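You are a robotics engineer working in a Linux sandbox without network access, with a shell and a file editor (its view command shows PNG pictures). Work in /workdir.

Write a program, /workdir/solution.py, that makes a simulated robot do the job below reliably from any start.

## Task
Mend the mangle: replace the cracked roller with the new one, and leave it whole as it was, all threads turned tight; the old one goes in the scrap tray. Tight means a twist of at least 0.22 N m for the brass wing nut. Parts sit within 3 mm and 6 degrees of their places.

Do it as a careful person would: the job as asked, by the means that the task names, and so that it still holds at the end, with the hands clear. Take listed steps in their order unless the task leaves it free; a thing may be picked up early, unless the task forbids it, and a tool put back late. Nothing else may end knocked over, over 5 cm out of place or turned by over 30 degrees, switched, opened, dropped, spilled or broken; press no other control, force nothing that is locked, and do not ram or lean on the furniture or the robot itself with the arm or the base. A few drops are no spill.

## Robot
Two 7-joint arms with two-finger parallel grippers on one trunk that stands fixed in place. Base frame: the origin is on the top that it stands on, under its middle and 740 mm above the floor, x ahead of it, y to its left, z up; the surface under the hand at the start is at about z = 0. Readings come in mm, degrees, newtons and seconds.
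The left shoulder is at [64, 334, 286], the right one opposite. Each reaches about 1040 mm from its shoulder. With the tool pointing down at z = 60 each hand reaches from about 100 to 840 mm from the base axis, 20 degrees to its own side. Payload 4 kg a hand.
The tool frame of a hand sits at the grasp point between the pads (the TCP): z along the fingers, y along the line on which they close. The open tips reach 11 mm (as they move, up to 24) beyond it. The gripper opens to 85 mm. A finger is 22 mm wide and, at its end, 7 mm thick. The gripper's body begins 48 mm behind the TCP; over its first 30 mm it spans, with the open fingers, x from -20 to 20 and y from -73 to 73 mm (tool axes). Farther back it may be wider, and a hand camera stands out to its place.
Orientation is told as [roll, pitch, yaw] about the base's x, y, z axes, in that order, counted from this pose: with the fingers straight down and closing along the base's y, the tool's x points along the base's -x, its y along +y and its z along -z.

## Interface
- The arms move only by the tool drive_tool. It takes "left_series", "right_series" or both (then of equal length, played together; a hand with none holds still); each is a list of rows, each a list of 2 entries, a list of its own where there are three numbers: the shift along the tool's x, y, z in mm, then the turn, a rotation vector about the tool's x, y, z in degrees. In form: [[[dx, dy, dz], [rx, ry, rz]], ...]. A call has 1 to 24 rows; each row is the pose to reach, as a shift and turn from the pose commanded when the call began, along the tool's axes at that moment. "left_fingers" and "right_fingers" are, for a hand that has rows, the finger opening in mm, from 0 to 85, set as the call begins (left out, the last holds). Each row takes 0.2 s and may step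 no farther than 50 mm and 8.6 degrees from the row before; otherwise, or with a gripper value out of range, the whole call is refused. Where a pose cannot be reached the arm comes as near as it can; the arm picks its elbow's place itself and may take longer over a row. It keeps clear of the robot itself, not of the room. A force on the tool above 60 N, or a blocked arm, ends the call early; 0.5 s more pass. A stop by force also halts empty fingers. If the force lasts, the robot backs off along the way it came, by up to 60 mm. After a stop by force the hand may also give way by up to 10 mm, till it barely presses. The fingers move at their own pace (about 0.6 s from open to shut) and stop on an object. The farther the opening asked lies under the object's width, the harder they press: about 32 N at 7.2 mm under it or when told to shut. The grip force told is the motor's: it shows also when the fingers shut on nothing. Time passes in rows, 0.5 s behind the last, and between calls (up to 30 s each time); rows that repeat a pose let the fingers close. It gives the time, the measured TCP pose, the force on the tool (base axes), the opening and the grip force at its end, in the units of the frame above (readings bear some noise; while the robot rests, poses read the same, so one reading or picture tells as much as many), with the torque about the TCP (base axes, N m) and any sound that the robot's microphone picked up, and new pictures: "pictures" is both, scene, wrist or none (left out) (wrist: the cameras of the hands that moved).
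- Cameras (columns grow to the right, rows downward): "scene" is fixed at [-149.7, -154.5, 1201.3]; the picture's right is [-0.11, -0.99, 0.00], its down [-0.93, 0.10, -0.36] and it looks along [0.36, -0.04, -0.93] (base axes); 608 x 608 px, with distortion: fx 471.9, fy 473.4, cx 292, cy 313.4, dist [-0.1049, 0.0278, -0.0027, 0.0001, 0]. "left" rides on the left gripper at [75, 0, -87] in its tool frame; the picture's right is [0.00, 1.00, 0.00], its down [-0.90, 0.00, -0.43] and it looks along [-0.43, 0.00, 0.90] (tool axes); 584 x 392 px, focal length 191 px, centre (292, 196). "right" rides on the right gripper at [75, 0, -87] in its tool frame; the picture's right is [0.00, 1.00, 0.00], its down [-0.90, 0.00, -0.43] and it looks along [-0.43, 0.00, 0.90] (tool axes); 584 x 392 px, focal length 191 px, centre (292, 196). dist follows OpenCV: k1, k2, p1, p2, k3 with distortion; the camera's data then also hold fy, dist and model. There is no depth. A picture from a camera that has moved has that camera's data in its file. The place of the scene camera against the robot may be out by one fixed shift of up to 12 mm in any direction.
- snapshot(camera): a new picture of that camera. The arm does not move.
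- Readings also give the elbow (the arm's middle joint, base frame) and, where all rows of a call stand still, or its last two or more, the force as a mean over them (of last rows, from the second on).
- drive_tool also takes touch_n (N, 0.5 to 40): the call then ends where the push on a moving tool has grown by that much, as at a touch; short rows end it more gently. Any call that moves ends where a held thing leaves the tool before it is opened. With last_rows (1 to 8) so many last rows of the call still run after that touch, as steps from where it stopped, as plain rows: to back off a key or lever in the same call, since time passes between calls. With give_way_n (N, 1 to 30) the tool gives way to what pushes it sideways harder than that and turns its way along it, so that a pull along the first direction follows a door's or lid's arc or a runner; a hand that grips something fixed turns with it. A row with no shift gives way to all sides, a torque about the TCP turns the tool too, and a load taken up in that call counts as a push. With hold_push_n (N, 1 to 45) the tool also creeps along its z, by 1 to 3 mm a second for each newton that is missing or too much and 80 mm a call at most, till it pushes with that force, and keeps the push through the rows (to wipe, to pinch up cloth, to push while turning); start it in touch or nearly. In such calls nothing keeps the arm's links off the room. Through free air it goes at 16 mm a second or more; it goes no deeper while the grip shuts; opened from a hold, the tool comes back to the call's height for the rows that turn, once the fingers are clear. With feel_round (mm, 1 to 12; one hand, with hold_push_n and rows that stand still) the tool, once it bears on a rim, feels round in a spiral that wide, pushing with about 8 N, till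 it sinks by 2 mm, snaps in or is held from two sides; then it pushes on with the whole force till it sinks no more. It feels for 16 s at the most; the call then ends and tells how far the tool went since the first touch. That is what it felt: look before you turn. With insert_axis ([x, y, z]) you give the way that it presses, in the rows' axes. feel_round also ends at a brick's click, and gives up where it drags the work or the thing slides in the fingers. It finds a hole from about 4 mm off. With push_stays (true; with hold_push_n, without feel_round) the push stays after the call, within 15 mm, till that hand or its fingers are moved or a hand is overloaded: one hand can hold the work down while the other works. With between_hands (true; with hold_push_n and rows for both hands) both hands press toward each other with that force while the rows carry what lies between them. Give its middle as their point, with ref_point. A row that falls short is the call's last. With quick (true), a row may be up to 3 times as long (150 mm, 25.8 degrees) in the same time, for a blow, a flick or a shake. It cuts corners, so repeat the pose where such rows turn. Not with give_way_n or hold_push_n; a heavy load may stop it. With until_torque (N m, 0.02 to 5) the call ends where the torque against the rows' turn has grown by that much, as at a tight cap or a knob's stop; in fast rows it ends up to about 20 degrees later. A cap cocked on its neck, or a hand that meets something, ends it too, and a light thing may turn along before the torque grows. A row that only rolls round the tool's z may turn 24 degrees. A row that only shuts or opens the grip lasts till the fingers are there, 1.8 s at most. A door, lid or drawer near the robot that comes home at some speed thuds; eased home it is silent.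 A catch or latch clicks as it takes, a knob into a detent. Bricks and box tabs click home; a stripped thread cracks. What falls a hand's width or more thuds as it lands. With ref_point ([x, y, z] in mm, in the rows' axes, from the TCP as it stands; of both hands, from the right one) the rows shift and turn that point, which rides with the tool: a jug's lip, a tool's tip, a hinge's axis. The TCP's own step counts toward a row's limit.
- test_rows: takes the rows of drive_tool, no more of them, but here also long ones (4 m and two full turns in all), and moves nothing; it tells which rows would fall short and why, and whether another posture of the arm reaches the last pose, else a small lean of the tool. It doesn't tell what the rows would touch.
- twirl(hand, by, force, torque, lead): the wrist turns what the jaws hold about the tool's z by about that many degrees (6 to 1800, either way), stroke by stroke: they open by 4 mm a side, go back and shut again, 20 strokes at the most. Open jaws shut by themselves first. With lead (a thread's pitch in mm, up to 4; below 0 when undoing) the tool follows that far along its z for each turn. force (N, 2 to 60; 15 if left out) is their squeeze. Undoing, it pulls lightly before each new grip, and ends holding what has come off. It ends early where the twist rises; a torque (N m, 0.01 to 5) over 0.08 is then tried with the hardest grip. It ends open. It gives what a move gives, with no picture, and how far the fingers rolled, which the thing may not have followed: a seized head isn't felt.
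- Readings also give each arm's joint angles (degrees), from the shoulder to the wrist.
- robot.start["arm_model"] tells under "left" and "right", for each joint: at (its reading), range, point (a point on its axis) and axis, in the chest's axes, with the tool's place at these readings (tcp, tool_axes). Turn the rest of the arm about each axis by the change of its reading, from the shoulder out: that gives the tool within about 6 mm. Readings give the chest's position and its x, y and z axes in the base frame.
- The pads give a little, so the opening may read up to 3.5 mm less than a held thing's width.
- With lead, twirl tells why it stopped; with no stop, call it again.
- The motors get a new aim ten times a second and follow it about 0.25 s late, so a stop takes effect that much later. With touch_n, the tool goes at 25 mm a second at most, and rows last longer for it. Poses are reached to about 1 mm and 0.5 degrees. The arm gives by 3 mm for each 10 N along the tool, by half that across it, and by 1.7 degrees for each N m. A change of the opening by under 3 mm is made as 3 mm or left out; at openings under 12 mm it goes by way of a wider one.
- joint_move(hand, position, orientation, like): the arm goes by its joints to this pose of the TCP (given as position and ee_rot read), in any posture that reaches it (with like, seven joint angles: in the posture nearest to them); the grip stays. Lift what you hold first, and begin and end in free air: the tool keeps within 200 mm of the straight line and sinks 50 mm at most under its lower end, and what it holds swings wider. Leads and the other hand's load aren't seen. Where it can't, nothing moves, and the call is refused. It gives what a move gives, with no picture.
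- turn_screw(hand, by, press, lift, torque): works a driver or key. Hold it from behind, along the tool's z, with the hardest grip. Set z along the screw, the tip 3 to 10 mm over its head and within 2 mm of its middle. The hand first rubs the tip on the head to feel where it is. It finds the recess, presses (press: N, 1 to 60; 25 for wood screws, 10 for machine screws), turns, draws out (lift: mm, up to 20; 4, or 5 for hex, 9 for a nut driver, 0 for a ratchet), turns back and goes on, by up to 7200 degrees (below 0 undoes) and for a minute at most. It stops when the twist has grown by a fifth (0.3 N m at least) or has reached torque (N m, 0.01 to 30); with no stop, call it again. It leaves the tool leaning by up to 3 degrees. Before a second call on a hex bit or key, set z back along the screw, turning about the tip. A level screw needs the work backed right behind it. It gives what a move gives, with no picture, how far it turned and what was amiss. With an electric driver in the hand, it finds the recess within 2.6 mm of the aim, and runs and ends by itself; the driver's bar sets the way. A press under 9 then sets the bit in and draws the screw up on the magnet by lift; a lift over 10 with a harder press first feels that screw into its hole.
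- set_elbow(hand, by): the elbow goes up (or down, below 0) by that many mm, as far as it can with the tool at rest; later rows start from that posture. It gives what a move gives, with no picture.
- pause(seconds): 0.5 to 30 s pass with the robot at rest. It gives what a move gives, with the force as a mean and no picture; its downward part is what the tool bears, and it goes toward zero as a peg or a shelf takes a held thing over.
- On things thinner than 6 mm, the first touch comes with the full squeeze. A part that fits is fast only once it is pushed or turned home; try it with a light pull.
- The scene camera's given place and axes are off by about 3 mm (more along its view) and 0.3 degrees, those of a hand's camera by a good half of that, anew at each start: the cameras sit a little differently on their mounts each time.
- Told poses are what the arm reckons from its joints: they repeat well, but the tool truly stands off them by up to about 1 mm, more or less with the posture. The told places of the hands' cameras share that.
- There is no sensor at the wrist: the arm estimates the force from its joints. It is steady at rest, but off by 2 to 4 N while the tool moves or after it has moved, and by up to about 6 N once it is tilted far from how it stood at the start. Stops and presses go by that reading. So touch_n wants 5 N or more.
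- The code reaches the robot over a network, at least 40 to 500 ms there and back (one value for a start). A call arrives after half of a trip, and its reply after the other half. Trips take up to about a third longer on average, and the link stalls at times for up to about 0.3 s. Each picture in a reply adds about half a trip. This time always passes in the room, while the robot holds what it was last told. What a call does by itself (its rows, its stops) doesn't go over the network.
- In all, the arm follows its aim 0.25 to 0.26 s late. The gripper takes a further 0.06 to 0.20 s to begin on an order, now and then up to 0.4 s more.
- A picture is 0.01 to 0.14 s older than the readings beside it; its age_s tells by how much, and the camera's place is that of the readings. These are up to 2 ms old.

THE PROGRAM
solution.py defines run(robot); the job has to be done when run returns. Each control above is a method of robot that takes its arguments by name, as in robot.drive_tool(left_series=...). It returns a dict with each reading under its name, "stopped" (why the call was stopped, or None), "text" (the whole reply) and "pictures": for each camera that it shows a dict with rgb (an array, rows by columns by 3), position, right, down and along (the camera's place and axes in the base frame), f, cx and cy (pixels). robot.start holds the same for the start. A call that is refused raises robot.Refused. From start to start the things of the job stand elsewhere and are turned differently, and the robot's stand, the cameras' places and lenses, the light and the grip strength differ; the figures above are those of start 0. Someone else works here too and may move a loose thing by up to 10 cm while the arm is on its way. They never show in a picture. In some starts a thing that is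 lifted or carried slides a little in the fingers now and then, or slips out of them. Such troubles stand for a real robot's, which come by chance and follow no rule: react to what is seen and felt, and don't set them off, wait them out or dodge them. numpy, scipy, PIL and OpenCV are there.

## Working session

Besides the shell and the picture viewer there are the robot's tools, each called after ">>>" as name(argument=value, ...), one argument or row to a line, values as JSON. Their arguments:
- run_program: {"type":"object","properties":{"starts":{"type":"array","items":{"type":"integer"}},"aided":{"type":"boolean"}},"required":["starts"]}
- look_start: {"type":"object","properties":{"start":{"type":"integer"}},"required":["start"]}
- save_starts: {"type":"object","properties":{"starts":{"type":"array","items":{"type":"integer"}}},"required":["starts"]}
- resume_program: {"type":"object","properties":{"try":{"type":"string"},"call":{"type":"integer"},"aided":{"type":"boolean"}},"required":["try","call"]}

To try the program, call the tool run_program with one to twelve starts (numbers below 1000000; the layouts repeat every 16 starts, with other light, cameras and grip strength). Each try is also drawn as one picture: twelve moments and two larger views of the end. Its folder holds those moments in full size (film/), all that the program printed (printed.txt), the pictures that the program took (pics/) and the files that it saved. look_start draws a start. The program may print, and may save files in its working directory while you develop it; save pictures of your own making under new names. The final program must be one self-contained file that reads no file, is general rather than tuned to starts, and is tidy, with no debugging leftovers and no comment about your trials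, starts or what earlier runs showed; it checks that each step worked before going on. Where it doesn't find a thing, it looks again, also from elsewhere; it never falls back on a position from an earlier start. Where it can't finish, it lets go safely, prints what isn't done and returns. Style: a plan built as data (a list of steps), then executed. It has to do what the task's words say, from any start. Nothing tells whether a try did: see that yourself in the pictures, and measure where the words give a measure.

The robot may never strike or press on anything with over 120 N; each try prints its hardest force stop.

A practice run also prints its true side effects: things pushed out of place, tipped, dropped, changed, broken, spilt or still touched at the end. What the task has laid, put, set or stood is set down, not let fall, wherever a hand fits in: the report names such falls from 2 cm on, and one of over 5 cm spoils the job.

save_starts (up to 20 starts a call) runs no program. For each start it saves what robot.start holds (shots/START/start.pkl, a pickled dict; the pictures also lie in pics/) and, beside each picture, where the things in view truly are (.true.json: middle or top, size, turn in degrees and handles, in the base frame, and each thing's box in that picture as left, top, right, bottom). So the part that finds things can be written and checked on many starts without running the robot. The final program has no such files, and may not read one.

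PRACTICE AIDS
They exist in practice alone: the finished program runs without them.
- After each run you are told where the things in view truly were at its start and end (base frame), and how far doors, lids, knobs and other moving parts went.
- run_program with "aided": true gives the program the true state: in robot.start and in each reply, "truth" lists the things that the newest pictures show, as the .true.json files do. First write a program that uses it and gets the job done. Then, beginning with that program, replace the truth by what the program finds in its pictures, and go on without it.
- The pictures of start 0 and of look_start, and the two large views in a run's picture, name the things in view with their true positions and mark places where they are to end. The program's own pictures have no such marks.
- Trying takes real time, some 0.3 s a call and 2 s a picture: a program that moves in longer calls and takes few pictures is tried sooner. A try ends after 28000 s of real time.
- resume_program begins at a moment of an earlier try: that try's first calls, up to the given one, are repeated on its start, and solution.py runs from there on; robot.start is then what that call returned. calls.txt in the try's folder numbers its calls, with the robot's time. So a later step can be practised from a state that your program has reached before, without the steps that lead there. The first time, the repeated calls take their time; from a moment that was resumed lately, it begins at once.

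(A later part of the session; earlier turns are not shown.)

```bash
cd /workdir; cat src/c_vision.py src/d_things.py
```

```text
# ---------------------------------------------------------------- pictures

class View:
    """One picture, its camera, and the parts of the robot that may hide things in it."""

    def __init__(self, picture, robot_bodies, eye_error=(0, 0, 0)):
        self.rgb = np.asarray(picture["rgb"], np.uint8)
        self.axes = np.array([picture["right"], picture["down"], picture["along"]], float)
        self.eye = picture["position"] + eye_error @ self.axes
        self.focal = np.array([picture["f"], picture.get("fy") or picture["f"]], float)
        self.middle = np.array([picture["cx"], picture["cy"]], float) - 0.5
        self.distortion = picture.get("dist")
        self.robot_bodies = robot_bodies
        self.masks = {}

    def project(self, points):
        """The pixels of points, and which of them lie in the picture."""
        local = (points - self.eye) @ self.axes.T
        flat = local[..., :2] / np.maximum(local[..., 2:], 1.0)
        inside = local[..., 2] > 10
        if self.distortion is not None:
            k1, k2, p1, p2, k3 = self.distortion
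            r2 = (flat ** 2).sum(-1, keepdims=True)
            inside &= r2[..., 0] < 1.3
            flat = (flat * (1 + r2 * (k1 + r2 * (k2 + r2 * k3))) + [p2, p1] * (r2 + 2 * flat ** 2)
                    + [p1, p2] * (2 * flat.prod(-1, keepdims=True)))
        pixels = flat * self.focal + self.middle
        size = np.array(self.rgb.shape[1::-1])
        return pixels, inside & ((pixels > 2) & (pixels < size - 3)).all(-1)

    def sees(self, points, bodies):
        """Which points lie in the picture and are hidden neither by the bodies nor by the robot."""
        rays = points - self.eye
        return self.project(points)[1] & (first_hit(bodies + self.robot_bodies, self.eye, unit(rays)) > norm(rays))

    def smooth(self):
        return cv2.GaussianBlur(self.rgb.astype(np.float32), (0, 0), 0.6)

    def tones(self):
        """The logarithm of the colours, counted from the grey of the bench."""
        tones = np.log(self.smooth + 14)
        greys = tones[:len(tones) * 2 // 3:4, ::4].reshape(-1, 3)
        greys = greys[np.argsort(np.ptp(greys, axis=1) + 3 * (greys[:, 1] < 4.1))[:len(greys) // 2]]
        paler = greys[np.ptp(greys, axis=1) < np.ptp(greys[0]) + 0.35]
        return tones - np.median(paler, axis=0)

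    def mask(self, colour):
        """For each pixel, how much it looks like that colour: 0 is not at all, 1 is plainly."""
        if colour not in self.masks:
            self.masks[colour] = COLOURS[colour](*cv2.split(self.tones)).astype(np.float32)
        return self.masks[colour]

    def shows(self, colour, points):
        return sample(self.mask(colour), self.project(points)[0])


def plain(tone):
    return ramp(cv2.morphologyEx(cv2.blur(tone, (3, 3)), cv2.MORPH_GRADIENT, np.ones((5, 5), np.uint8)), 0.22, 0.14)


def printed(tone):
    """Where pale paper bears many fine dark marks."""
    paper = cv2.morphologyEx(tone, cv2.MORPH_CLOSE, np.ones((11, 11), np.uint8))
    ink = ramp(paper - tone, 0.08, 0.2) * ramp(paper, -0.05, 0.1)
    return ramp(cv2.blur(ink, (21, 21)), 0.06, 0.22)


COLOURS = {
    "yellow": lambda r, g, b: ramp(g - b, 0.15, 0.4) * ramp(r - g, -0.1, 0.02) * ramp(r - g, 0.75, 0.6),
    "green": lambda r, g, b: ramp(g - r, 0.12, 0.35) * ramp(g - b, 0.0, 0.15),
    "red": lambda r, g, b: ramp(r - g, 0.35, 0.6) * ramp((g - b) - 0.3 * (r - g), 0.12, 0.02),
    "black": lambda r, g, b: ramp(np.maximum(r, g), -0.5, -0.9) * ramp(g - r, 0.3, 0.15) * ramp(r - b, 0.45, 0.25),
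    "white": lambda r, g, b: 2.5 * np.maximum((r + g + b) / 3 + 0.2, 0) * ramp(abs(r - b), 0.35, 0.22),
    "printed": lambda r, g, b: printed(b),
    "gaudy": lambda r, g, b: ramp(abs(r - g) + abs(g - b), 0.25, 0.4),
    "bench": lambda r, g, b: ramp(abs(r - g) + abs(g - b), 0.25, 0.15) * ramp(abs(r + 0.2), 0.8, 0.65) * plain(g),
}


def sample(image, pixels):
    flat = pixels.reshape(-1, 1, 2).astype(np.float32)
    values = [cv2.remap(image, flat[i:i + 30000], None, cv2.INTER_LINEAR, borderMode=cv2.BORDER_REPLICATE)
              for i in range(0, len(flat), 30000)]
    return np.concatenate(values or [[]]).reshape(pixels.shape[:-1] + image.shape[2:])


# ---------------------------------------------------------------- fitting a model to pictures

Fit = namedtuple("Fit", "pose support eye_error")
SLIDING, LEVEL, FREE, BETWEEN_PADS, EYE = [0, 1, 5], [0, 1, 2, 5], [0, 1, 2, 3, 4, 5], [0, 2, 4], [6, 7, 8]


def visible_edges(view, bodies, others):
    """The bodies' edge points in sight: place, pixel, outward direction there, and whether on the outline."""
    found = []
    for shape, pose, _ in bodies:
        points, along, first, second = shape.edges @ pose[:3, :3].T
        points = points + pose[:3, 3]
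        to_eye = unit(view.eye - points)
        facing = np.array([(first * to_eye).sum(1), (second * to_eye).sum(1)])
        bend = (first * second).sum(1)
        outline = (facing.min(0) <= 0) & (facing.max(0) > 0)
        crease = (facing.min(0) > 0.12) & ((bend < 0.75) | (bend > 0.9999))
        found.append(np.column_stack([points, along, unit(first + second), outline])[outline | crease])
    found = np.vstack(found)
    found = found[view.sees(found[:, :3] + 0.4 * found[:, 6:9], bodies + others)]
    points, along, outward = found[:, :3], found[:, 3:6], found[:, 6:9]
    pixels, ahead, outside = view.project(np.stack([points, points + along, points + outward]))[0]
    normals = unit((ahead - pixels)[:, ::-1] * [1, -1])
    normals *= np.where(((outside - pixels) * normals).sum(1) < 0, -1, 1)[:, None]
    return points, pixels, normals, found[:, 9] > 0


def contrast(change):
    """The size of a change of colour, in which hue counts for more than brightness."""
    brightness = change.mean(-1)
    return np.hypot(brightness, 1.5 * norm(change - brightness[..., None]))


def edge_peaks(view, pixels, normals, outline, colour, reach):
    """The four clearest edges on the line across each model edge: their offsets and strengths."""
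    steps = np.arange(-reach - 2, reach + 2.01, 0.5)
    line = pixels[:, None] + steps[:, None] * normals[:, None]
    colours, tones = sample(view.smooth, line), sample(view.tones, line)
    slope = contrast(colours[:, 4:-2] - colours[:, 2:-4])
    before, here, after = slope[:, :-2], slope[:, 1:-1], slope[:, 2:]
    offsets = steps[4:-4] + 0.25 * (after - before) / np.maximum(2 * here - before - after, 1e-6)
    jump = contrast(tones[:, 6:-2] - tones[:, 2:-6]) ** 2
    strength = np.where((here > before) & (here >= after), jump / (jump + 0.15 ** 2), 0)
    if colour:
        mask = sample(view.mask(colour), line)
        strength *= np.where(outline[:, None], 0.6 + 0.4 * np.clip(3 * (mask[:, :-8] - mask[:, 8:]), -1, 1), 0.8)
    best = np.argsort(-strength, axis=1)[:, :4]
    return np.take_along_axis(offsets, best, 1).clip(-99, 99), np.take_along_axis(strength, best, 1)


def fit(bodies, pose, views, others, free, doubt, axes=HERE):
    """Move bodies, given in the frame `pose`, till their edges lie on those in the pictures.

    `free` lists what may change: three shifts and three turns along `axes`, and three shifts of the
    camera on its mount, which the views take on. `doubt` is about how many mm the pose may be out.
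    Support is the share of the edges that were found.
    """
    size = max(norm(apply(body.pose, body.shape.centre)) + body.shape.radius for body in bodies)
    colour = bodies[0].colour if len(bodies) == 1 else None
    basis = np.kron(np.diag([1, 1.5 / size, 1]), axes[:3, :3])[:, free]
    moved, support = np.zeros(len(free)), 0.0
    for blur in (doubt, doubt / 2, doubt / 5, 0):
        placed = [Body(body.shape, pose @ body.pose) for body in bodies]
        rows = []
        for view in views:
            points, pixels, normals, outline = visible_edges(view, placed, others)
            if len(points) < 8:
                continue
            pull = ((view.project(points + np.eye(3)[:, None] * 0.1)[0] - pixels) * normals).sum(2).T / 0.1
            width = np.clip(0.7 * blur * norm(pull), 0.7, 14)
            peaks = edge_peaks(view, pixels, normals, outline, colour, np.ceil(2 * width.max() + 1))
            slopes = np.hstack([pull, np.cross(points - pose[:3, 3], pull), -pull @ view.axes.T])
            rows.append((slopes @ basis, width, *peaks))
        if not rows:
            return Fit(pose, 0.0, np.zeros(3))
        slopes, width, offsets, strength = map(np.concatenate, zip(*rows))
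        step = np.zeros(len(free))
        for narrowing in (1, 1, 0.8, 0.65, 0.5, 0.5):
            spread = np.maximum(width * narrowing, 0.7)[:, None]
            match = strength * np.exp(-0.5 * ((offsets - (slopes @ step)[:, None]) / spread) ** 2)
            weights = match * strength / (match.sum(1, keepdims=True) + 0.3) / spread ** 2
            caution = 3 / doubt ** 2
            step = np.linalg.solve(slopes.T * weights.sum(1) @ slopes + caution * np.eye(len(free)),
                                   slopes.T @ (weights * offsets).sum(1) - caution * moved)
        moved += step
        motion = basis @ step
        pose = shift(motion[:3]) @ turned_in_place(pose, turn(np.degrees(motion[3:6])))
        for view in views:
            view.eye = view.eye + motion[6:] @ view.axes
        support = match.max(1).sum() / (len(match) + 10)
    return Fit(pose, support, (basis @ moved)[6:])


# ---------------------------------------------------------------- searching pictures

def outline_probes(half_length, half_width, margin, height):
    """Pairs of points round a rectangle: one that lies inside a thing's outline, and one outside it."""
    pairs = []
    for u, v in itertools.product(np.linspace(-1, 1, 3 + half_length // 35), (-1, 0, 1)):
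        if v or abs(u) == 1:
            inside = np.array([u * half_length, v * half_width, height])
            pairs.append([inside, inside + margin * np.array([int(u), v, 0])])
    return np.array(pairs)


def search(probes, colour, views, others, middle, reach, cell, yaws, count):
    """The level poses near `middle` where the probes best show that colour inside and not outside."""
    border = int(norm(probes[..., :2]).max() / cell) + 1
    spans = [np.arange(-int(half / cell) - border, int(half / cell) + border + 1) * cell for half in reach]
    plane = grid(*spans, [0.0])[:, :, 0] + middle
    alike = [body for body in others if body.colour == colour]
    layers = {}
    for height in np.unique(probes[..., 2]):
        points, layer = (plane + height * Z).reshape(-1, 3), []
        for view in views:
            weight = np.zeros(len(points))
            shown = np.flatnonzero(view.project(points)[1])
            rays = points[shown] - view.eye
            counts = view.sees(points[shown], others) & np.isinf(first_hit(alike, view.eye, unit(rays)))
            weight[shown] = counts * np.minimum(2 * view.focal[0] / norm(rays), 1.5) * unit(rays)[:, 2] ** 2
            layer.append([view.shows(colour, points), weight])
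        layers[height] = np.array(layer, np.float32).transpose(1, 0, 2).reshape(2, len(views), *plane.shape[:2])

    def read(point, yaw):
        row, column = border + np.round(apply(turn(Z, yaw), point)[:2] / cell).astype(int)
        return layers[point[2]][:, :, row:row + len(spans[0]) - 2 * border, column:column + len(spans[1]) - 2 * border]

    scores = []
    for yaw in yaws:
        agreed, asked = 0.0, 0.15 * len(probes)
        for inside, outside in probes:
            (inner, inner_weight), (outer, outer_weight) = read(inside, yaw), read(outside, yaw)
            weight = np.minimum(inner_weight, outer_weight)
            agreed, asked = agreed + (weight * ramp(inner - outer, 0.1, 0.45)).sum(0), asked + weight.sum(0)
        scores.append(cv2.GaussianBlur(agreed / asked, (0, 0), 0.8))
    best, best_yaw = np.max(scores, 0), np.argmax(scores, 0)
    peaks = sorted(zip(*np.nonzero((best == ndimage.maximum_filter(best, 7)) & (best > 0.2))), key=lambda at: -best[at])
    return [(best[at], shift(plane[border:, border:][at]) @ turn(Z, yaws[best_yaw[at]])) for at in peaks[:count]]


# ---------------------------------------------------------------- the kinds of things

Grip = namedtuple("Grip", "centre axis width depths ahead cost", defaults=[0, 0])
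Grip.__doc__ = """Where the pads close on a thing, along which of its axes, and how wide it is there.

The fingertips go between the two `depths` past the centre, and `ahead` of it toward the camera."""


@dataclass(eq=False)
class Kind:
    """What one sort of thing looks like, how it can lie, which turns leave it the same, and its grips."""
    shape: Shape
    colour: str
    probes: np.ndarray
    search_yaws: range
    rests: list
    twins: list
    grips: list = field(default_factory=list)
    round_about: np.ndarray = None

    def lying(self, rotation):
        """The pose, so turned, in which it rests on the ground with its middle over the origin."""
        middle = apply(rotation, self.shape.centre)
        return shift(-middle[0], -middle[1], -apply(rotation, self.shape.corners)[:, 2].min()) @ rotation

    def like(self, pose, other):
        """Of the poses that look the same as this one, the one nearest to the other."""
        pose = max((pose @ twin for twin in self.twins), key=lambda twin: (twin * other)[:3, :3].sum())
        if self.round_about is None:
            return pose
        rotation = turn(swing(other[:3, :3] @ self.round_about, pose[:3, :3] @ self.round_about))
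        return shift(pose[:3, 3]) @ rotation @ shift(-other[:3, 3]) @ other

    def squared(self, pose):
        """The same pose, with a round thing that lies on its side rolled so that its y is level."""
        if self.round_about is None or abs(pose[2, :3] @ self.round_about) > 0.9:
            return pose
        level = unit(np.cross(Z, pose[:3, :3] @ self.round_about))
        return turned_in_place(pose, turn(swing(pose[:3, 1], level if level @ pose[:3, 1] > 0 else -level)))


def spun(axis, step, whole=360):
    return [turn(axis, degrees) for degrees in range(0, whole, step)]


def combined(firsts, seconds):
    return [first @ second for first in firsts for second in seconds]


NUTS = Kind(NUT, "yellow", outline_probes(3, 3, 22, 8), range(1),
            combined(spun(Z, 30, 180), spun(X, 180)) + combined(spun(Z, 30), [turn(X, 90), turn(X, 120)]),
            spun(Z, 180),
            [Grip((0, 0, 5.5), apply(turn(Z, flat), Y), 15, (1, 3.2)) for flat in (22.5, -22.5)])
SPRINGS = Kind(SPRING, "black", outline_probes(4, 4, 22, 13), range(1),
               [HERE] + combined(spun(Z, 30, 180), [turn(Y, 90)]), combined(spun(X, 180), spun(Z, 15)),
               [Grip((0, 0, 0), side[:3, 1], 21, (0, 5)) for side in spun(Z, 30, 180)], Z)
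BLOCKS = Kind(BLOCK, "yellow", outline_probes(7, 7, 32, 15), range(1),
              combined(spun(Z, 30), spun(X, 90) + [turn(Y, 90), turn(Y, -90)]), [HERE],
              [Grip((-9, 0, 11), Y, 32, (2, 6)), Grip((-9, 0, 11), Y, 32, (-2, -0.5), 0, 0.1),
               Grip((-11, 0, 11), X, 49, (0, 6), 0, 1), Grip((-11, 0, 11), Z, 22, (0, 6), 0, 1)])
BARS = Kind(BAR, "yellow", outline_probes(145, 6, 28, 12), range(0, 180, 5),
            spun(X, 90, 180), combined(spun(X, 180), spun(Z, 180)),
            [Grip((0, 0, 0), Y, 34, (1, 4.5), ahead, cost) for ahead, cost in ((50, 0), (0, 2), (85, 3))]
            + [Grip((0, 0, 0), Z, 16, (-8, -6), 30)])
NEW_ROLLERS = Kind(ROLLER, "white", outline_probes(85, 10, 28, 25), range(0, 180, 6),
                   [HERE], combined(spun(Z, 180), spun(X, 12)),
                   [Grip((0, 0, 0), apply(turn(X, lean), Y), 45, (5, 10), ahead, abs(ahead - 10) / 20)
                    for lean in (0, 12, -12, 24, -24) for ahead in (10, 25, 40, -10, -25, -40)], X)
OLD_ROLLERS = replace(NEW_ROLLERS, colour="yellow")
TRAYS = Kind(TRAY, "red", outline_probes(135, 35, 35, 14), range(0, 180, 10), [HERE], spun(Z, 180))
RESTS = Kind(ROLLER_REST, "yellow", outline_probes(60, 55, 30, 5), range(0, 180, 10), [HERE], spun(Z, 180))


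@dataclass(eq=False)
class Thing:
    """A loose thing: where it is thought to be, and where it belongs in the mangle's frame."""
    name: str
    kind: Kind
    seat: np.ndarray = None
    pose: np.ndarray = None

    def at(self, pose):
        return Body(self.kind.shape, pose, self.kind.colour)


# ---------------------------------------------------------------- recognising things

Sighting = namedtuple("Sighting", "quality pose")
CONVINCING = 0.33


def sight(kind, pose, views, others, free, doubt, axes=HERE):
    """Fit a thing to the pictures; the quality counts both its edges and its colour."""
    fitted = fit([Body(kind.shape, HERE, kind.colour)], pose, views, others, free, doubt, axes)
    points = apply(fitted.pose, kind.shape.skin[len(kind.shape.corners)::5])
    coloured = np.concatenate([view.shows(kind.colour, points[view.sees(points, others)]) for view in views])
    return Sighting(fitted.support * ramp(coloured.clip(0, 1).sum() / (len(coloured) + 1), 0.15, 0.65), fitted.pose)


def best_of(sightings):
    return max(sightings, key=lambda sighting: sighting.quality, default=Sighting(0.0, None))


def sharpen(kind, pose, views, others):
    """The closest fit from a rough pose; the thing is taken to lean only if that is plainly better."""
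    level = sight(kind, pose, views, others, LEVEL, 4)
    leaning = sight(kind, sight(kind, level.pose, views, others, FREE, 6).pose, views, others, FREE, 3)
    return leaning if leaning.quality > level.quality + 0.03 and apart(level.pose, leaning.pose)[1] > 1.5 else level


def spots(kind, views, others, middle, reach, count):
    """The places, best first, where the pictures show a patch of the right size and colour."""
    cell = 3 if kind.shape.radius < 50 and max(reach) < 300 else 5
    return search(kind.probes, kind.colour, views, others, middle, reach, cell, kind.search_yaws, count)


def recognise(kind, spot, views, others):
    """Try each way in which a thing may lie at a spot."""
    rough = [sight(kind, spot @ kind.lying(rest), views, others, LEVEL, 8) for rest in kind.rests]
    rough.sort(key=lambda sighting: -sighting.quality)
    return best_of(sharpen(kind, sighting.pose, views, others) for sighting in rough[:5])
```

```bash
cd /workdir; cat src/e_arm.py src/f_scene.py
```

```text
# ---------------------------------------------------------------- the arms

class Setback(Exception):
    """Something did not go as it was meant to."""


def eased(count):
    """Shares of a way, in steps of 1 / count at most, that begin and end gently."""
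    speeds = np.ones(int(np.ceil(count)) + (count > 1))
    speeds[[0, -1]] = 0.5
    return np.cumsum(speeds) / speeds.sum()


def straight(start, goal, pace):
    length, degrees = apart(start, goal)
    rotation = rotation_vector(inverse(start) @ goal)
    return [shift(share * (goal - start)[:3, 3]) @ start @ turn(rotation, share)
            for share in eased(max(length / pace, degrees / 7, 1))]


def raised(pose, height):
    return shift(0, 0, height) @ pose


class Arm:
    """One arm: its readings, its reach and its plain moves."""

    def __init__(self, rig, side):
        self.rig, self.side = rig, side
        model = rig.readings["arm_model"][side]
        shoulder = np.array([*model["point"][0][:2], model["point"][1][2]])
        self.shoulder = rig.readings["chest position"] + shoulder @ np.array(rig.readings["chest axes"])
        self.outward = np.sign(self.shoulder[1])
        self.roll_sign = -np.sign(np.dot(model["axis"][-1], model["tool_axes"][2]))
        self.eye_error = np.zeros(3)
        self.calibrated = False

    def reading(self, name):
        return np.asarray(self.rig.readings[f"{self.side}_{name}"], float)

    @property
    def pose(self):
        pose = shift(self.reading("position"))
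        pose[:3, :3] = Rotation.from_euler("xyz", self.reading("ee_rot"), degrees=True).as_matrix()
        return pose @ FINGERS_DOWN

    @property
    def opening(self):
        return float(self.reading("grip_width"))

    def links(self):
        joints = [self.shoulder, self.reading("elbow"), apply(self.pose, -WRIST_TO_TCP * Z)]
        return [Body(link, shift(a) @ turn(swing(Z, b - a))) for link, a, b in zip(ARM_LINKS, joints, joints[1:])
                ] + [Body(hand(round(self.opening)), self.pose)]

    def polar(self, pose):
        """A pose as the wrist's radius and bearing from the shoulder, the TCP's height, roll and lean."""
        wrist = apply(pose, -WRIST_TO_TCP * Z) - self.shoulder
        local = turn(Z, -heading(wrist)) @ pose
        lean = swing(-Z, local[:3, 2])
        return np.array([norm(wrist[:2]), heading(wrist), pose[2, 3], heading((turn(-lean) @ local)[:, 0]), *lean[:2]])

    def from_polar(self, radius, bearing, height, roll=0, lean_x=0, lean_y=0):
        pose = (shift(self.shoulder) @ turn(Z, bearing) @ shift(radius, 0, 0) @ turn([lean_x, lean_y, 0])
                @ turn(Z, roll + 180) @ FINGERS_DOWN @ shift(0, 0, WRIST_TO_TCP))
        return raised(pose, height - pose[2, 3])

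    def strain(self, pose):
        """How awkward a pose is for the arm: 0 is easy, and infinite is out of its reach."""
        wrist = apply(pose, -WRIST_TO_TCP * Z) - self.shoulder
        radius, bearing, _, roll = self.polar(pose)[:4]
        span = norm(wrist)
        if not 249 < span < 722 or radius < 100 or abs(bearing) > 125 or abs(roll) > 160:
            return np.inf
        bend = np.degrees(np.arccos((span ** 2 + FOREARM ** 2 - UPPER_ARM ** 2) / (2 * span * FOREARM)))
        if angle(apply(turn(unit(np.cross(Z, wrist)), bend), wrist), pose[:3, 2]) > 113:
            return np.inf
        return ramp(abs(roll), 90, 160) + ramp(span, 600, 722) + 0.5 * ramp(span, 280, 249)

    def arc(self, start, goal, pace):
        """The way between two poses round the shoulder, which keeps the wrist within its range."""
        first, last = self.polar(start), self.polar(goal)
        roll = self.roll_sign * self.reading("joint angles")[-1]
        first[3] = roll + wrap(first[3] - roll) if abs(first[3]) > 150 else first[3]
        probes = [self.from_polar(*between) for between in np.linspace(first, last, 9)]
        longest = np.max([apart(a, b) for a, b in zip(probes, probes[1:])], axis=0)
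        return [self.from_polar(*(first + share * (last - first))) for share in eased(max(*8 * longest / [pace, 8], 1))]

    def rows(self, poses):
        """As many of the poses as go into one call, as its rows."""
        steps = [inverse(self.pose) @ pose for pose in poses[:24]]
        rows = [[step[:3, 3].tolist(), rotation_vector(step).tolist()] for step in steps]
        return list(itertools.takewhile(lambda row: norm(row[1]) < 170, rows))

    def drive(self, rows, fingers=None, **options):
        if fingers is not None:
            options[f"{self.side}_fingers"] = float(np.clip(fingers, 0, 85))
        return self.rig.call("drive_tool", **{f"{self.side}_series": rows}, **options)["stopped"]

    def follow(self, poses, fingers=None, **options):
        """Go through the poses; the answer is why the arm stopped early, if it did."""
        while poses:
            rows = self.rows(poses)
            stopped = self.drive(rows, fingers, **options)
            if stopped:
                return stopped
            poses, fingers = poses[len(rows):], None
        return None

    def run(self, poses, **options):
        stopped = self.follow(poses, **options)
        if stopped:
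            raise Setback(stopped)

    def move(self, goal, pace=30.0, **options):
        self.run(straight(self.pose, goal, pace), **options)

    def settle(self, goal):
        """Take out what is left of the way to a pose."""
        for _ in range(4):
            length, degrees = apart(self.pose, goal)
            if length < 0.35 and degrees < 0.2:
                return
            self.move(goal)

    def fingers(self, opening):
        self.drive([[[0, 0, 0], [0, 0, 0]]], opening)

    def look(self):
        picture = self.rig.call("snapshot", camera=self.side)["pictures"][self.side]
        return View(picture, self.rig.bodies(), self.pose[:3, :3] @ self.eye_error)


class Rig:
    """The whole robot, with its latest readings."""

    def __init__(self, robot):
        self.robot, self.readings = robot, dict(robot.start)
        self.arms = [Arm(self, "left"), Arm(self, "right")]
        self.trunk = [Body(MAST, HERE)] + [Body(ARM_BASE, shift(arm.shoulder * [1, 1, 0])) for arm in self.arms]

    def call(self, control, **arguments):
        try:
            reply = getattr(self.robot, control)(**arguments)
        except self.robot.Refused as refusal:
            raise Setback(f"{control} was refused: {refusal}") from refusal
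        self.readings.update(reply)
        return reply

    def other(self, arm):
        return self.arms[1 - self.arms.index(arm)]

    def bodies(self):
        return self.trunk + [body for arm in self.arms for body in arm.links()]

    def overview(self):
        return View(self.call("snapshot", camera="scene")["pictures"]["scene"], self.bodies())


# ---------------------------------------------------------------- what is known of the bench

CELL = 10.0
WHOLE_BENCH = np.array([300.0, 0.0, 0.0]), (400, 950)


class Scene:
    """The mangle, the loose things, the clutter, the bare parts of the bench and its edges."""

    def __init__(self):
        ends = {"plain end": shift(STUD_X, 0, 0), "crank end": turn(Z, 180) @ shift(STUD_X, 0, 0)}
        things = [Thing("pressure bar", BARS, shift(0, 0, BAR_Z)), Thing("scrap tray", TRAYS),
                  Thing("cracked roller", OLD_ROLLERS, shift(0, 0, ROLLER_Z)),
                  Thing("new roller", NEW_ROLLERS, shift(0, 0, ROLLER_Z)), Thing("roller rest", RESTS)]
        for name, kind, height in (("wing nut", NUTS, NUT_Z), ("spring", SPRINGS, SPRING_Z), ("block", BLOCKS, BLOCK_Z)):
            things += [Thing(f"{name}, {end}", kind, raised(stud, height)) for end, stud in ends.items()]
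        self.things = {thing.name: thing for thing in things}
        self.frame = [Body(FRAME, HERE, "green"), Body(CROSS_BEAM, HERE, "green"), Body(LOWER_ROLLER, HERE, "white"),
                      Body(CRANK, HERE, "black")] + [Body(STUD, stud) for stud in ends.values()]
        self.mangle, self.clutter, self.walls = None, [], np.zeros((0, 3))
        self.cells = grid(np.arange(-250, 950, CELL), np.arange(-1150, 1150, CELL), [0.0])[:, :, 0]
        self.top = self.bare = np.ones(self.cells.shape[:2], bool)

    def bodies(self, without=None):
        fixed = [body._replace(pose=self.mangle @ body.pose) for body in self.frame if self.mangle is not None]
        return fixed + self.clutter + [thing.at(thing.pose) for thing in self.things.values()
                                       if thing is not without and thing.pose is not None]

    def in_seat(self, part):
        seat = self.mangle @ part.seat
        length, degrees = apart(part.kind.like(part.pose, seat), seat)
        return length < 2.8 and (angle(part.pose[:3, 2], Z) < 10 if part.kind is NUTS else degrees < 5)

    def stud_under(self, nut):
        """The foot of the stud that this nut is on, if it is on one."""
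        for stud in self.bodies():
            offset = (nut.pose - stud.pose)[:3, 3]
            if stud.shape is STUD and norm(offset[:2]) < 3 and offset[2] > NUT_Z - 4 and nut.pose[2, 2] > 0.9:
                return stud.pose[:3, 3]
        return None

    def find_mangle(self, views):
        parts = [thing for thing in self.things.values() if thing.seat is not None and thing.kind is not NEW_ROLLERS]
        whole = self.frame + [part.at(part.seat) for part in parts]
        places = search(outline_probes(155, 50, 25, 6), "green", views, [], *WHOLE_BENCH, 8, range(0, 180, 6), 3)
        fits = [fit(whole, place @ end, views, [], SLIDING, 15) for _, place in places for end in spun(Z, 180)]
        best = max(fits, key=lambda fitted: fitted.support, default=None)
        if best is None or best.support < CONVINCING:
            raise Setback("the mangle is not in sight")
        self.mangle = best.pose
        for part in parts:
            part.pose = self.mangle @ part.seat

    def measure_mangle(self, views, keep):
        """Fit the mangle together with the camera's place on its mount, which is the answer."""
        parts = [part for part in self.things.values()
                 if part.seat is not None and part.pose is not None and self.in_seat(part)]
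        whole = self.frame + [part.at(inverse(self.mangle) @ part.pose) for part in parts]
        fitted = fit([body for body in whole if body.shape is not CRANK], self.mangle, views, [], SLIDING + EYE, 6)
        if fitted.support < CONVINCING:
            raise Setback("the mangle does not look as it should")
        if keep:
            for part in parts:
                part.pose = fitted.pose @ inverse(self.mangle) @ part.pose
            self.mangle = fitted.pose
        return fitted.eye_error

    def find_leaflet(self, views):
        probes = apply(PAGE, outline_probes(170, 100, 85, 0)).round()
        places = search(probes, "printed", views, self.bodies(), *WHOLE_BENCH, 12, range(0, 360, 8), 3)
        fits = [fit([Body(LEAFLET, HERE, "white")], place, views, self.bodies(), SLIDING, 30)
                for score, place in places if score > max(0.3, 0.8 * places[0][0])]
        if fits:
            self.clutter.append(Body(LEAFLET_STAND, max(fits, key=lambda fitted: fitted.support).pose, "white"))

    def candidates(self, thing, views, count=4):
        """Where on the whole bench a big thing may be, best first."""
        others = self.bodies(thing)
        sightings = []
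        for score, spot in spots(thing.kind, views, others, *WHOLE_BENCH, count):
            quality, pose = sight(thing.kind, spot @ thing.kind.lying(HERE), views, others, SLIDING, 10)
            sightings.append(Sighting(quality + score, pose))
        return sorted(sightings, key=lambda sighting: -sighting.quality)

    def vote(self, colour, views, without=None):
        """For each cell of the bench, the share of the views of it in which it has that colour."""
        points, agreed, asked = self.cells.reshape(-1, 3), 0.0, 0.02
        for view in views:
            weight = view.sees(points, self.bodies(without)) * unit(points - view.eye)[:, 2] ** 2
            agreed, asked = agreed + weight * view.shows(colour, points), asked + weight
        return (agreed / asked).reshape(self.bare.shape)

    def footprints(self, bodies):
        covered = np.zeros(self.bare.shape, np.uint8)
        for shape, pose, _ in bodies:
            corners = (apply(pose, shape.corners) - self.cells[0, 0])[:, 1::-1] / CELL
            cv2.fillConvexPoly(covered, cv2.convexHull(corners.round().astype(np.int32)), 1)
        return covered > 0

    def bench_edge(self, facing, views, covered):
        """The first long straight line on the bench top, going from the mangle along the x of `facing`."""
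        reaches = np.arange(280, 1000, 4.0)
        points = apply(facing, grid(reaches, np.arange(-300, 301, 20), [0.0])[:, :, 0])
        agreed, asked = 0.0, 3.0
        for view in views:
            shown = view.sees(points.reshape(-1, 3), self.bodies()).reshape(points.shape[:2])
            weight = (shown & ~self.lookup(covered, points)) * unit(points - view.eye)[..., 2] ** 2
            weight, tones = np.minimum(weight[4:], weight[:-4]), sample(view.tones, view.project(points)[0])
            agreed = agreed + (weight * ramp(contrast(tones[4:] - tones[:-4]), 0.04, 0.15)).sum(1)
            asked = asked + weight.sum(1)
        reach = reaches[3 + np.argmax(agreed / asked >= 0.8 * (agreed / asked).max())]
        return [*facing[:2, 0], -reach - facing[:2, 0] @ facing[:2, 3]]

    def map_bench(self, views, trunk):
        """Find the bench's edges, where it is bare, and what else stands on it."""
        covered = ndimage.binary_dilation(self.footprints(self.bodies() + trunk), iterations=4)
        edges = np.array([self.bench_edge(self.mangle @ side, views, covered) for side in spun(Z, 90)])
        self.walls = edges[edges[:, 0] > -0.7]
        self.top = (self.cells[..., :2] @ edges[:, :2].T + edges[:, 2]).max(-1) < -CELL
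        self.bare = self.top & (self.vote("bench", views) > 0.6)
        strange = ndimage.binary_opening((self.vote("gaudy", views) > 0.6) & self.top & ~covered, np.ones((3, 3)))
        lumps, count = ndimage.label(strange)
        for lump in range(1, count + 1):
            foot = self.cells[ndimage.binary_dilation(lumps == lump)]
            self.clutter.append(Body(Shape([np.vstack([foot, foot + 110 * Z])]), HERE, "yellow"))

    def room(self, without, trunk):
        """For each cell, how far it is from anything that is not bare bench; tall things count for nearer."""
        bodies = self.bodies(without) + trunk
        tall = [body for body in bodies if apply(body.pose, body.shape.corners)[:, 2].max() > 60]
        return CELL * np.minimum(ndimage.distance_transform_edt(self.bare & ~self.footprints(bodies)),
                                 ndimage.distance_transform_edt(~self.footprints(tall)) - 2.5)

    def lookup(self, values, points):
        index = np.round((points - self.cells[0, 0])[..., :2] / CELL).astype(int).clip(0, np.array(values.shape) - 1)
        return values[index[..., 0], index[..., 1]]

    def gap(self, body, obstacles):
        """The least distance from a body to the obstacles and to any wall along the bench's edges."""
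        points = apply(body.pose, body.shape.skin)
        studs = [apply(stud.pose, STUD.skin[::3]) for stud in obstacles if stud.shape is STUD]
        return min(distance(obstacles, points).min(), *[distance([body], stud).min() for stud in studs],
                   -(points[:, :2] @ self.walls[:, :2].T + self.walls[:, 2]).max(initial=-np.inf))
```

```bash
cd /workdir; cat dev/build.py dev/hook.py dev/x1.py dev/lib.py dev/t_scene.py
```

```text
import glob,sys
s=''.join(open(f).read() for f in sorted(glob.glob('/workdir/src/*.py'))).rstrip()+'\n'
for f in sys.argv[1:]: s+='\n\n'+open('/workdir/dev/'+f+'.py').read()
compile(s,'solution.py','exec'); open('/workdir/solution.py','w').write(s); print(s.count('\n'),'lines')
# ---- development hooks (not part of the final program)
import pickle as _pk, time as _tm, sys as _sys
np.set_printoptions(precision=1, suppress=True, linewidth=220)
_LOG = open('log.txt', 'w', buffering=1); _N = {'call': 0, 'pic': 0}
def log(*a): print(*a, file=_LOG)
def ps(T): return f"{T[:3,3]} yaw {heading(T[:3,0]):.1f} tilt {angle(T[:3,2],Z):.1f}"
def _who():
    f = _sys._getframe(2); L = []
    while f and len(L) < 3:
        if f.f_code.co_name not in ('drive', 'follow', 'run', 'move', '<listcomp>', '<genexpr>', 'wrapped'): L.append(f.f_code.co_name)
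        f = f.f_back
    return '<'.join(L)
_call = Rig.call
def _logged(self, control, **k):
    r = _call(self, control, **k); _N['call'] += 1; _N['rig'] = self
    side = k.get('hand') or k.get('camera') or ('left' if 'left_series' in k else 'right')
    if control == 'snapshot':
        _N['pic'] += 1
        p = dict(r['pictures'][side]); p['truth'] = r.get('truth'); _N['truth'] = r.get('truth')
        p['rgb'] = cv2.imencode('.png', np.asarray(p['rgb'], np.uint8))[1]
        p['readings'] = {a: b for a, b in self.readings.items() if a not in ('pictures', 'truth', 'text')}; p['side'] = side
        p['eye_error'] = {a.side: a.eye_error for a in self.arms}
        if 'state' in _N: p['state'] = _N['state']()
        _pk.dump(p, open(f"v{_N['pic']:03d}.pkl", 'wb')); log(f"  #{_N['call']} PIC v{_N['pic']:03d} {side} {_who()}")
    elif control == 'test_rows': log(f"  #{_N['call']} test {side} {_who()}", r['text'][:400].replace('\n', ' | '))
    else:
        g = lambda n: r[f'{side}_{n}']
        snd = [l for l in r['text'].split('\n') if not l.startswith(('left', 'right', 'chest', 'clock')) and l.strip()]
        log(f"  #{_N['call']} {control[:5]} {side[0]} {_who()} n{len(k.get(side+'_series',[]))} t{r['clock']} p{g('position')} r{g('ee_rot')} F{g('wrist_force')} Tz{g('ft_torque')[2]} w{g('grip_width')} g{g('grasp_force')} q{[round(a) for a in g('joint angles')]} ez{g('elbow')[2]:.0f}".replace(', ', ','), ' | '.join(snd)[:170])
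    return r
Rig.call = _logged
def run(robot):
    rig = Rig(robot)
    arms = sorted(rig.arms, key=lambda a: a.outward * a.pose[1, 3])
    def go(a, *p): a.run(a.arc(a.pose, a.from_polar(*p), 40))
    for a in arms: a.look()
    for a in arms: go(a, 200, 0, 450)
    rig.overview()
    for a in arms:
        for r, b, lean in ((300, 0, 0), (200, 25, -20), (330, 50, 0)):
            go(a, r, -a.outward * b, 380, 0, 0, lean); a.look()
        go(a, 200, 0, 450)
    a = rig.arms[1]
    for tgt in ((300, 20, 400, 40), (280, 10, 380, -60), (330, 30, 360, 90)):
        go(a, *tgt); G = a.from_polar(*tgt)
        for i in range(5):
            log('   err', np.round((G - a.pose)[:3, 3], 2).tolist(), round(apart(G, a.pose)[1], 2)); a.move(G)
    rig.call('set_elbow', hand='right', by=100)
    go(a, 300, 20, 380, 0)
    for p in ([195, -341, 160], [150, -330, 230], [1000, -330, 100]):
        G = shift(p) @ turn(Z, -90) @ FINGERS_DOWN
        r = robot.test_rows(right_series=a.rows([raised(G, 150), G])); log({k: v for k, v in r.items()})
import glob,pickle,sys,os,time
os.environ['OMP_NUM_THREADS']='1'; os.environ['OPENBLAS_NUM_THREADS']='1'
sys.path.insert(0,'/workdir/dev')
for _f in sorted(glob.glob('/workdir/src/*.py')): exec(compile(open(_f).read(),_f,'exec'))
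from mont import mont
np.set_printoptions(precision=2,suppress=True,linewidth=200)
def lv(f,err=None):
    p=pickle.load(open(f if f.startswith('/') else '/workdir/runs/'+f+'.pkl','rb'))
    rb=[];T=None
    if 'tcp' in p:
        T=shift(p['tcp']); T[:3,:3]=p['R']; rb=[Body(hand(round(p['w'])),T)]
    v=View(p,rb); v.eye=v.eye+(0.0 if err is None else T[:3,:3]@err); v.tool=T; v.w=p.get('w'); v.truth=p.get('truth'); return v
def overlay(v,bodies,others=(),s=3,crop=None,robot=True,g=0.8):
    im=cv2.resize((255*(v.rgb/255.)**g).astype(np.uint8),None,fx=s,fy=s,interpolation=cv2.INTER_CUBIC)
    rb=v.robot_bodies
    if not robot: v.robot_bodies=[]
    _,px,_,out=visible_edges(v,list(bodies),list(others)); v.robot_bodies=rb
    for p,o in zip(px,out): cv2.circle(im,tuple(int(round(a*16)) for a in (p+0.5)*s-0.5),18,(255,0,255) if o else (0,255,255),-1,cv2.LINE_AA,4)
    if isinstance(crop,int):
        c=np.clip(np.round((px.min(0)+px.max(0))/2 if len(px) else v.middle).astype(int),crop,np.array(v.rgb.shape[1::-1])-crop); crop=(c[0]-crop,c[1]-crop,c[0]+crop,c[1]+crop)
    if crop: im=im[int(crop[1]*s):int(crop[3]*s),int(crop[0]*s):int(crop[2]*s)]
    return im
def ps(T): return f"{T[:3,3]} yaw {heading(T[:3,0]):.1f} tilt {angle(T[:3,2],Z):.1f}"
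class FakeRobot:
    def __init__(s,rd): s.start=rd
def ld(f):
    p=pickle.load(open(f if f.startswith('/') else '/workdir/runs/'+f+'.pkl','rb')); p['rgb']=cv2.imdecode(p['rgb'],1)
    rig=Rig(FakeRobot(p['readings'])); T=None; e=(0,0,0)
    for a in rig.arms:
        a.eye_error=p['eye_error'][a.side]
        if a.side==p['side']: T=a.pose; e=a.eye_error
    v=View(p,rig.bodies(),e); v.tool=T; v.truth=p.get('truth'); v.rig=rig; v.side=p['side']; v.state=p.get('state'); return v
import sys; sys.path.insert(0,'/workdir/dev')
from t_search import *
ims=[]
for s in map(int,sys.argv[1:]):
    V=[ld(f'011_start{s}/v{i:03d}') for i in range(1,10)]
    t=time.time(); S=Scene(); _fit=fit; rec=[]
    import lib
    def spy(*a,**k):
        r=_fit(*a,**k); rec.append(round(float(r.support),2)); return r
    lib.fit=spy
    S.find_mangle(V); print(s,'M',ps(S.mangle)[:-9],rec[:4],end=' '); rec.clear()
    S.find_leaflet(V); T=tru(V,'leaf'); print('leaf',np.round(apart(S.clutter[0].pose@shift(0,96,133),T)) if S.clutter and T is not None else None,sorted(rec)[::-1][:4]); lib.fit=_fit
    for n in ('scrap tray','new roller','roller rest'):
        c=S.candidates(S.things[n],V); print('    ',n[:6],[(round(float(q),2),p[:3,3].astype(int).tolist()) for q,p in c[:3 if 'new' in n else 2]],end='')
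        S.things[n].pose=c[0].pose
    S.map_bench(V,V[0].rig.trunk); print('\n     walls',S.walls[:,2].round(),'clutter',len(S.clutter),round(time.time()-t,1))
    pickle.dump((S.mangle,{n:t.pose for n,t in S.things.items()},[(None if b.shape is LEAFLET_STAND else b.shape.corners,b.pose) for b in S.clutter],S.walls,S.bare),open(f'/tmp/scene{s}.pkl','wb'))
    im=np.repeat((S.vote('bench',V)*150)[...,None],3,2).astype(np.uint8); im[S.bare]=255; fp=S.footprints(S.bodies()); im[fp]=im[fp]//2+np.uint8([120,0,0]); ims.append(im[::-1,::-1])
mont(ims,'/workdir/dev/a.png',4,1.7,labels=sys.argv[1:])
```

```bash
cd /workdir; ls; cat dev/e7.py; cat dev/base.py | head -150
```

```text
dev
pics
runs
shots
solution.py
src
start0
def run(robot):
    b = Bot(robot); h='right'
    def ee(R): return Rot.from_matrix(R@DOWN).as_euler('xyz',degrees=True).tolist()
    b.go('left',[330,250,420],rot(0,0,-90)); b.show('left','',1)
    r=b.call('joint_move', hand=h, position=[330,-300,400], orientation=[0,0,180], like=[7,0,0,100,0,80,0]); b.show(h,'jm',1)
    b.snap(h,'over')
    X,Y=245,-250
    unscrew(b,h,X,Y+141,90,'n0'); park(b,h,345,-250,26,45,'n0','nut',rot(0,0,-90))
    unscrew(b,h,X,Y-141,90,'n1'); park(b,h,345,-330,26,45,'n1','nut',rot(0,0,-90))
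    take(b,h,X,Y,203,-90,60,'bar','bar'); park(b,h,490,-400,25,55,'bar','bar')
    take(b,h,X,Y+141,182,-90,50,'s0','spring'); park(b,h,345,-410,34,45,'s0','spring')
    take(b,h,X,Y-141,182,90,50,'s1','spring'); park(b,h,345,-490,34,45,'s1','spring')
    take(b,h,X,Y-133,155,90,55,'b1','block'); park(b,h,415,-400,29,55,'b1','block')
    take(b,h,X,Y+133,155,-90,55,'b0','block'); park(b,h,415,-280,29,55,'b0','block')
    take(b,h,X,Y,137,-90,70,'old','cracked'); park(b,h,170,-610,38,60,'old','cracked',rot(0,0,180))
    b.go(h,[X,Y+60,240],rot(0,0,-90)); b.snap(h,'empty0')
    b.go(h,[X,Y+50,160],rot(0,0,-90)); b.snap(h,'empty1')
    b.go(h,[X,Y-80,160],rot(0,0,-90),fingers=85); b.snap(h,'empty2')
    b.go(h,[X,Y-80,260],rot(0,0,-90))
    b.snap('scene','sc')
import pickle
import numpy as np
import cv2
from scipy.spatial.transform import Rotation as Rot

DOWN = np.diag([-1.0, 1.0, -1.0])
def rot(roll=0, pitch=0, yaw=0):
    return Rot.from_euler('xyz', [roll, pitch, yaw], degrees=True).as_matrix() @ DOWN

class Bot:
    def __init__(s, robot):
        s.r = robot; s.last = robot.start; s.n = 0
    def pose(s, h):
        return np.array(s.last[h+'_position'], float), rot(*s.last[h+'_ee_rot'])
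    def call(s, name, **k):
        r = getattr(s.r, name)(**k)
        if 'left_position' in r or 'right_position' in r:
            s.last = {**s.last, **r}
        return r
    def show(s, h, tag=''):
        l = s.last
        print(tag, 't', l['clock'], 'p', l[h+'_position'], 'r', l[h+'_ee_rot'], 'F', l[h+'_wrist_force'], 'T', l[h+'_ft_torque'], 'w', l[h+'_grip_width'], 'g', l[h+'_grasp_force'], 'q', l[h+'_joint angles'], 'stop', l['stopped'])
    def move(s, h, p=None, R=None, step=40., ang=8., fingers=None, hold=0, **k):
        p0, R0 = s.pose(h)
        p = p0 if p is None else np.array(p, float)
        R = R0 if R is None else R
        for _ in range(6):
            p0, R0 = s.pose(h)
            d = R0.T @ (p - p0); w = Rot.from_matrix(R0.T @ R).as_rotvec(degrees=True)
            n = int(max(1, np.ceil(np.linalg.norm(d)/step), np.ceil(np.linalg.norm(w)/ang)))
            rows = [[(d*min(i,n)/n).tolist(), (w*min(i,n)/n).tolist()] for i in range(1, n+hold+1)]
            a = {h+'_series': rows[:24]}
            if fingers is not None: a[h+'_fingers'] = fingers
            r = s.call('drive_tool', **a, **k)
            if r['stopped'] or n <= 24: break
        return r
    def snap(s, cam, name):
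        r = s.r.snapshot(camera=cam)
        p = dict(r['pictures'][cam])
        if cam != 'scene':
            p['tcp'], p['R'] = s.pose(cam); p['w'] = s.last[cam+'_grip_width']
        pickle.dump(p, open(f'{name}.pkl', 'wb'))
        return p
def cam_pose(target, dist, yaw, elev):
    """tool pose so that the camera looks at target from dist, heading yaw, elev = degrees below horizontal"""
    R = rot(0, -(90-25.5-elev), yaw)
    along = R @ np.array([-0.4305, 0, 0.9026])
    c = np.array(target, float) - along*dist
    return c - R @ np.array([75., 0, -87]), R
def tr(r, name):
    return [(t.get('centre'), t.get('yaw'), t.get('tilt'), t.get('foot_top_z')) for t in r.get('truth', []) if name in t['name']]

def rodr(a, t):
    K = np.array([[0,-a[2],a[1]],[a[2],0,-a[0]],[-a[1],a[0],0]])
    return np.eye(3)+np.sin(t)*K+(1-np.cos(t))*K@K
def split(R):
    """R = tilt * Rz(yaw) * DOWN"""
    z = R[:,2]; ax = np.cross([0,0,-1.], z); s = np.linalg.norm(ax)
    tv = ax/s*np.arctan2(s, -z[2]) if s>1e-9 else np.zeros(3)
    Y = Rot.from_rotvec(-tv).as_matrix() @ R @ DOWN
    return tv, np.degrees(np.arctan2(Y[1,0], Y[0,0]))
def wrap(a): return (a+180)%360-180
def go(s, h, p=None, R=None, step=40., ang=8., fingers=None, hold=0, test=False, **k):
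    p0, R0 = s.pose(h)
    p = p0 if p is None else np.array(p, float); R = R0 if R is None else R
    base = np.array([60, 330 if h=='left' else -330])
    az = lambda v: np.degrees(np.arctan2(v[1]-base[1], v[0]-base[0]))
    for _ in range(6):
        p0, R0 = s.pose(h)
        t0,y0 = split(R0); t1,y1 = split(R)
        q7 = s.last[h+'_joint angles'][6]*(1 if h=='right' else -1)
        dy = wrap(y1-y0); e = q7+dy-(az(p)-az(p0))
        if abs(e)>180: dy -= 360*np.sign(e)
        n = int(max(1, np.ceil(np.linalg.norm(p-p0)/step), np.ceil((abs(dy)+np.degrees(np.linalg.norm(t1-t0)))/ang)))
        if test: n=min(n,24)
        rows=[]
        for i in range(1, n+hold+1):
            f=min(i,n)/n
            Ri = Rot.from_rotvec(t0+(t1-t0)*f).as_matrix() @ rot(0,0,y0+dy*f)
            rows.append([(R0.T@(p-p0)*f).tolist(), Rot.from_matrix(R0.T@Ri).as_rotvec(degrees=True).tolist()])
        if test: return s.r.test_rows(**{h+'_series': rows})
        m = 24 if abs(dy)<170 else 20
        a = {h+'_series': rows[:m]}
        if fingers is not None: a[h+'_fingers'] = fingers
        r = s.call('drive_tool', **a, **k)
        if r['stopped'] or n <= m: break
    return r
Bot.go = go
def spin(s, h, deg, dz=0, per=12, **k):
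    n=int(np.ceil(abs(deg)/per))
    return s.call('drive_tool', **{h+'_series': [[[0,0,dz*i/n],[0,0,deg*i/n]] for i in range(1,n+1)]}, **k)
Bot.spin = spin
def still(s, h, n=3, fingers=None, **k):
    if fingers is not None: k[h+'_fingers']=fingers
    return s.call('drive_tool', **{h+'_series': [[[0,0,0],[0,0,0]]]*n}, **k)
Bot.still = still
def snapt(s, cam, name, *names):
    r = s.r.snapshot(camera=cam)
    p = dict(r['pictures'][cam]); p['truth']=r.get('truth')
    if cam != 'scene':
        p['tcp'], p['R'] = s.pose(cam); p['w'] = s.last[cam+'_grip_width']
    p['hands']={h:(s.pose(h), s.last[h+'_grip_width']) for h in ('left','right')}
    pickle.dump(p, open(f'{name}.pkl', 'wb'))
    for n in names: print('   truth', n, tr(r, n))
    return r
Bot.snap = snapt
def show(s, h, tag='', q=False):
    l = s.last
    print(tag, 't', l['clock'], 'p', l[h+'_position'], 'r', l[h+'_ee_rot'], 'F', l[h+'_wrist_force'], 'T', l[h+'_ft_torque'], 'w', l[h+'_grip_width'], 'g', l[h+'_grasp_force'], l[h+'_joint angles'] if q else '', (l['stopped'] or '')[:30]+'..'+(l['stopped'] or '')[45:80])
Bot.show = show
def extra(r):
    print('   >>', ' | '.join(l for l in r['text'].split('\n') if not l.startswith(('left_','right_','chest','clock','left joints','right joints'))))
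```

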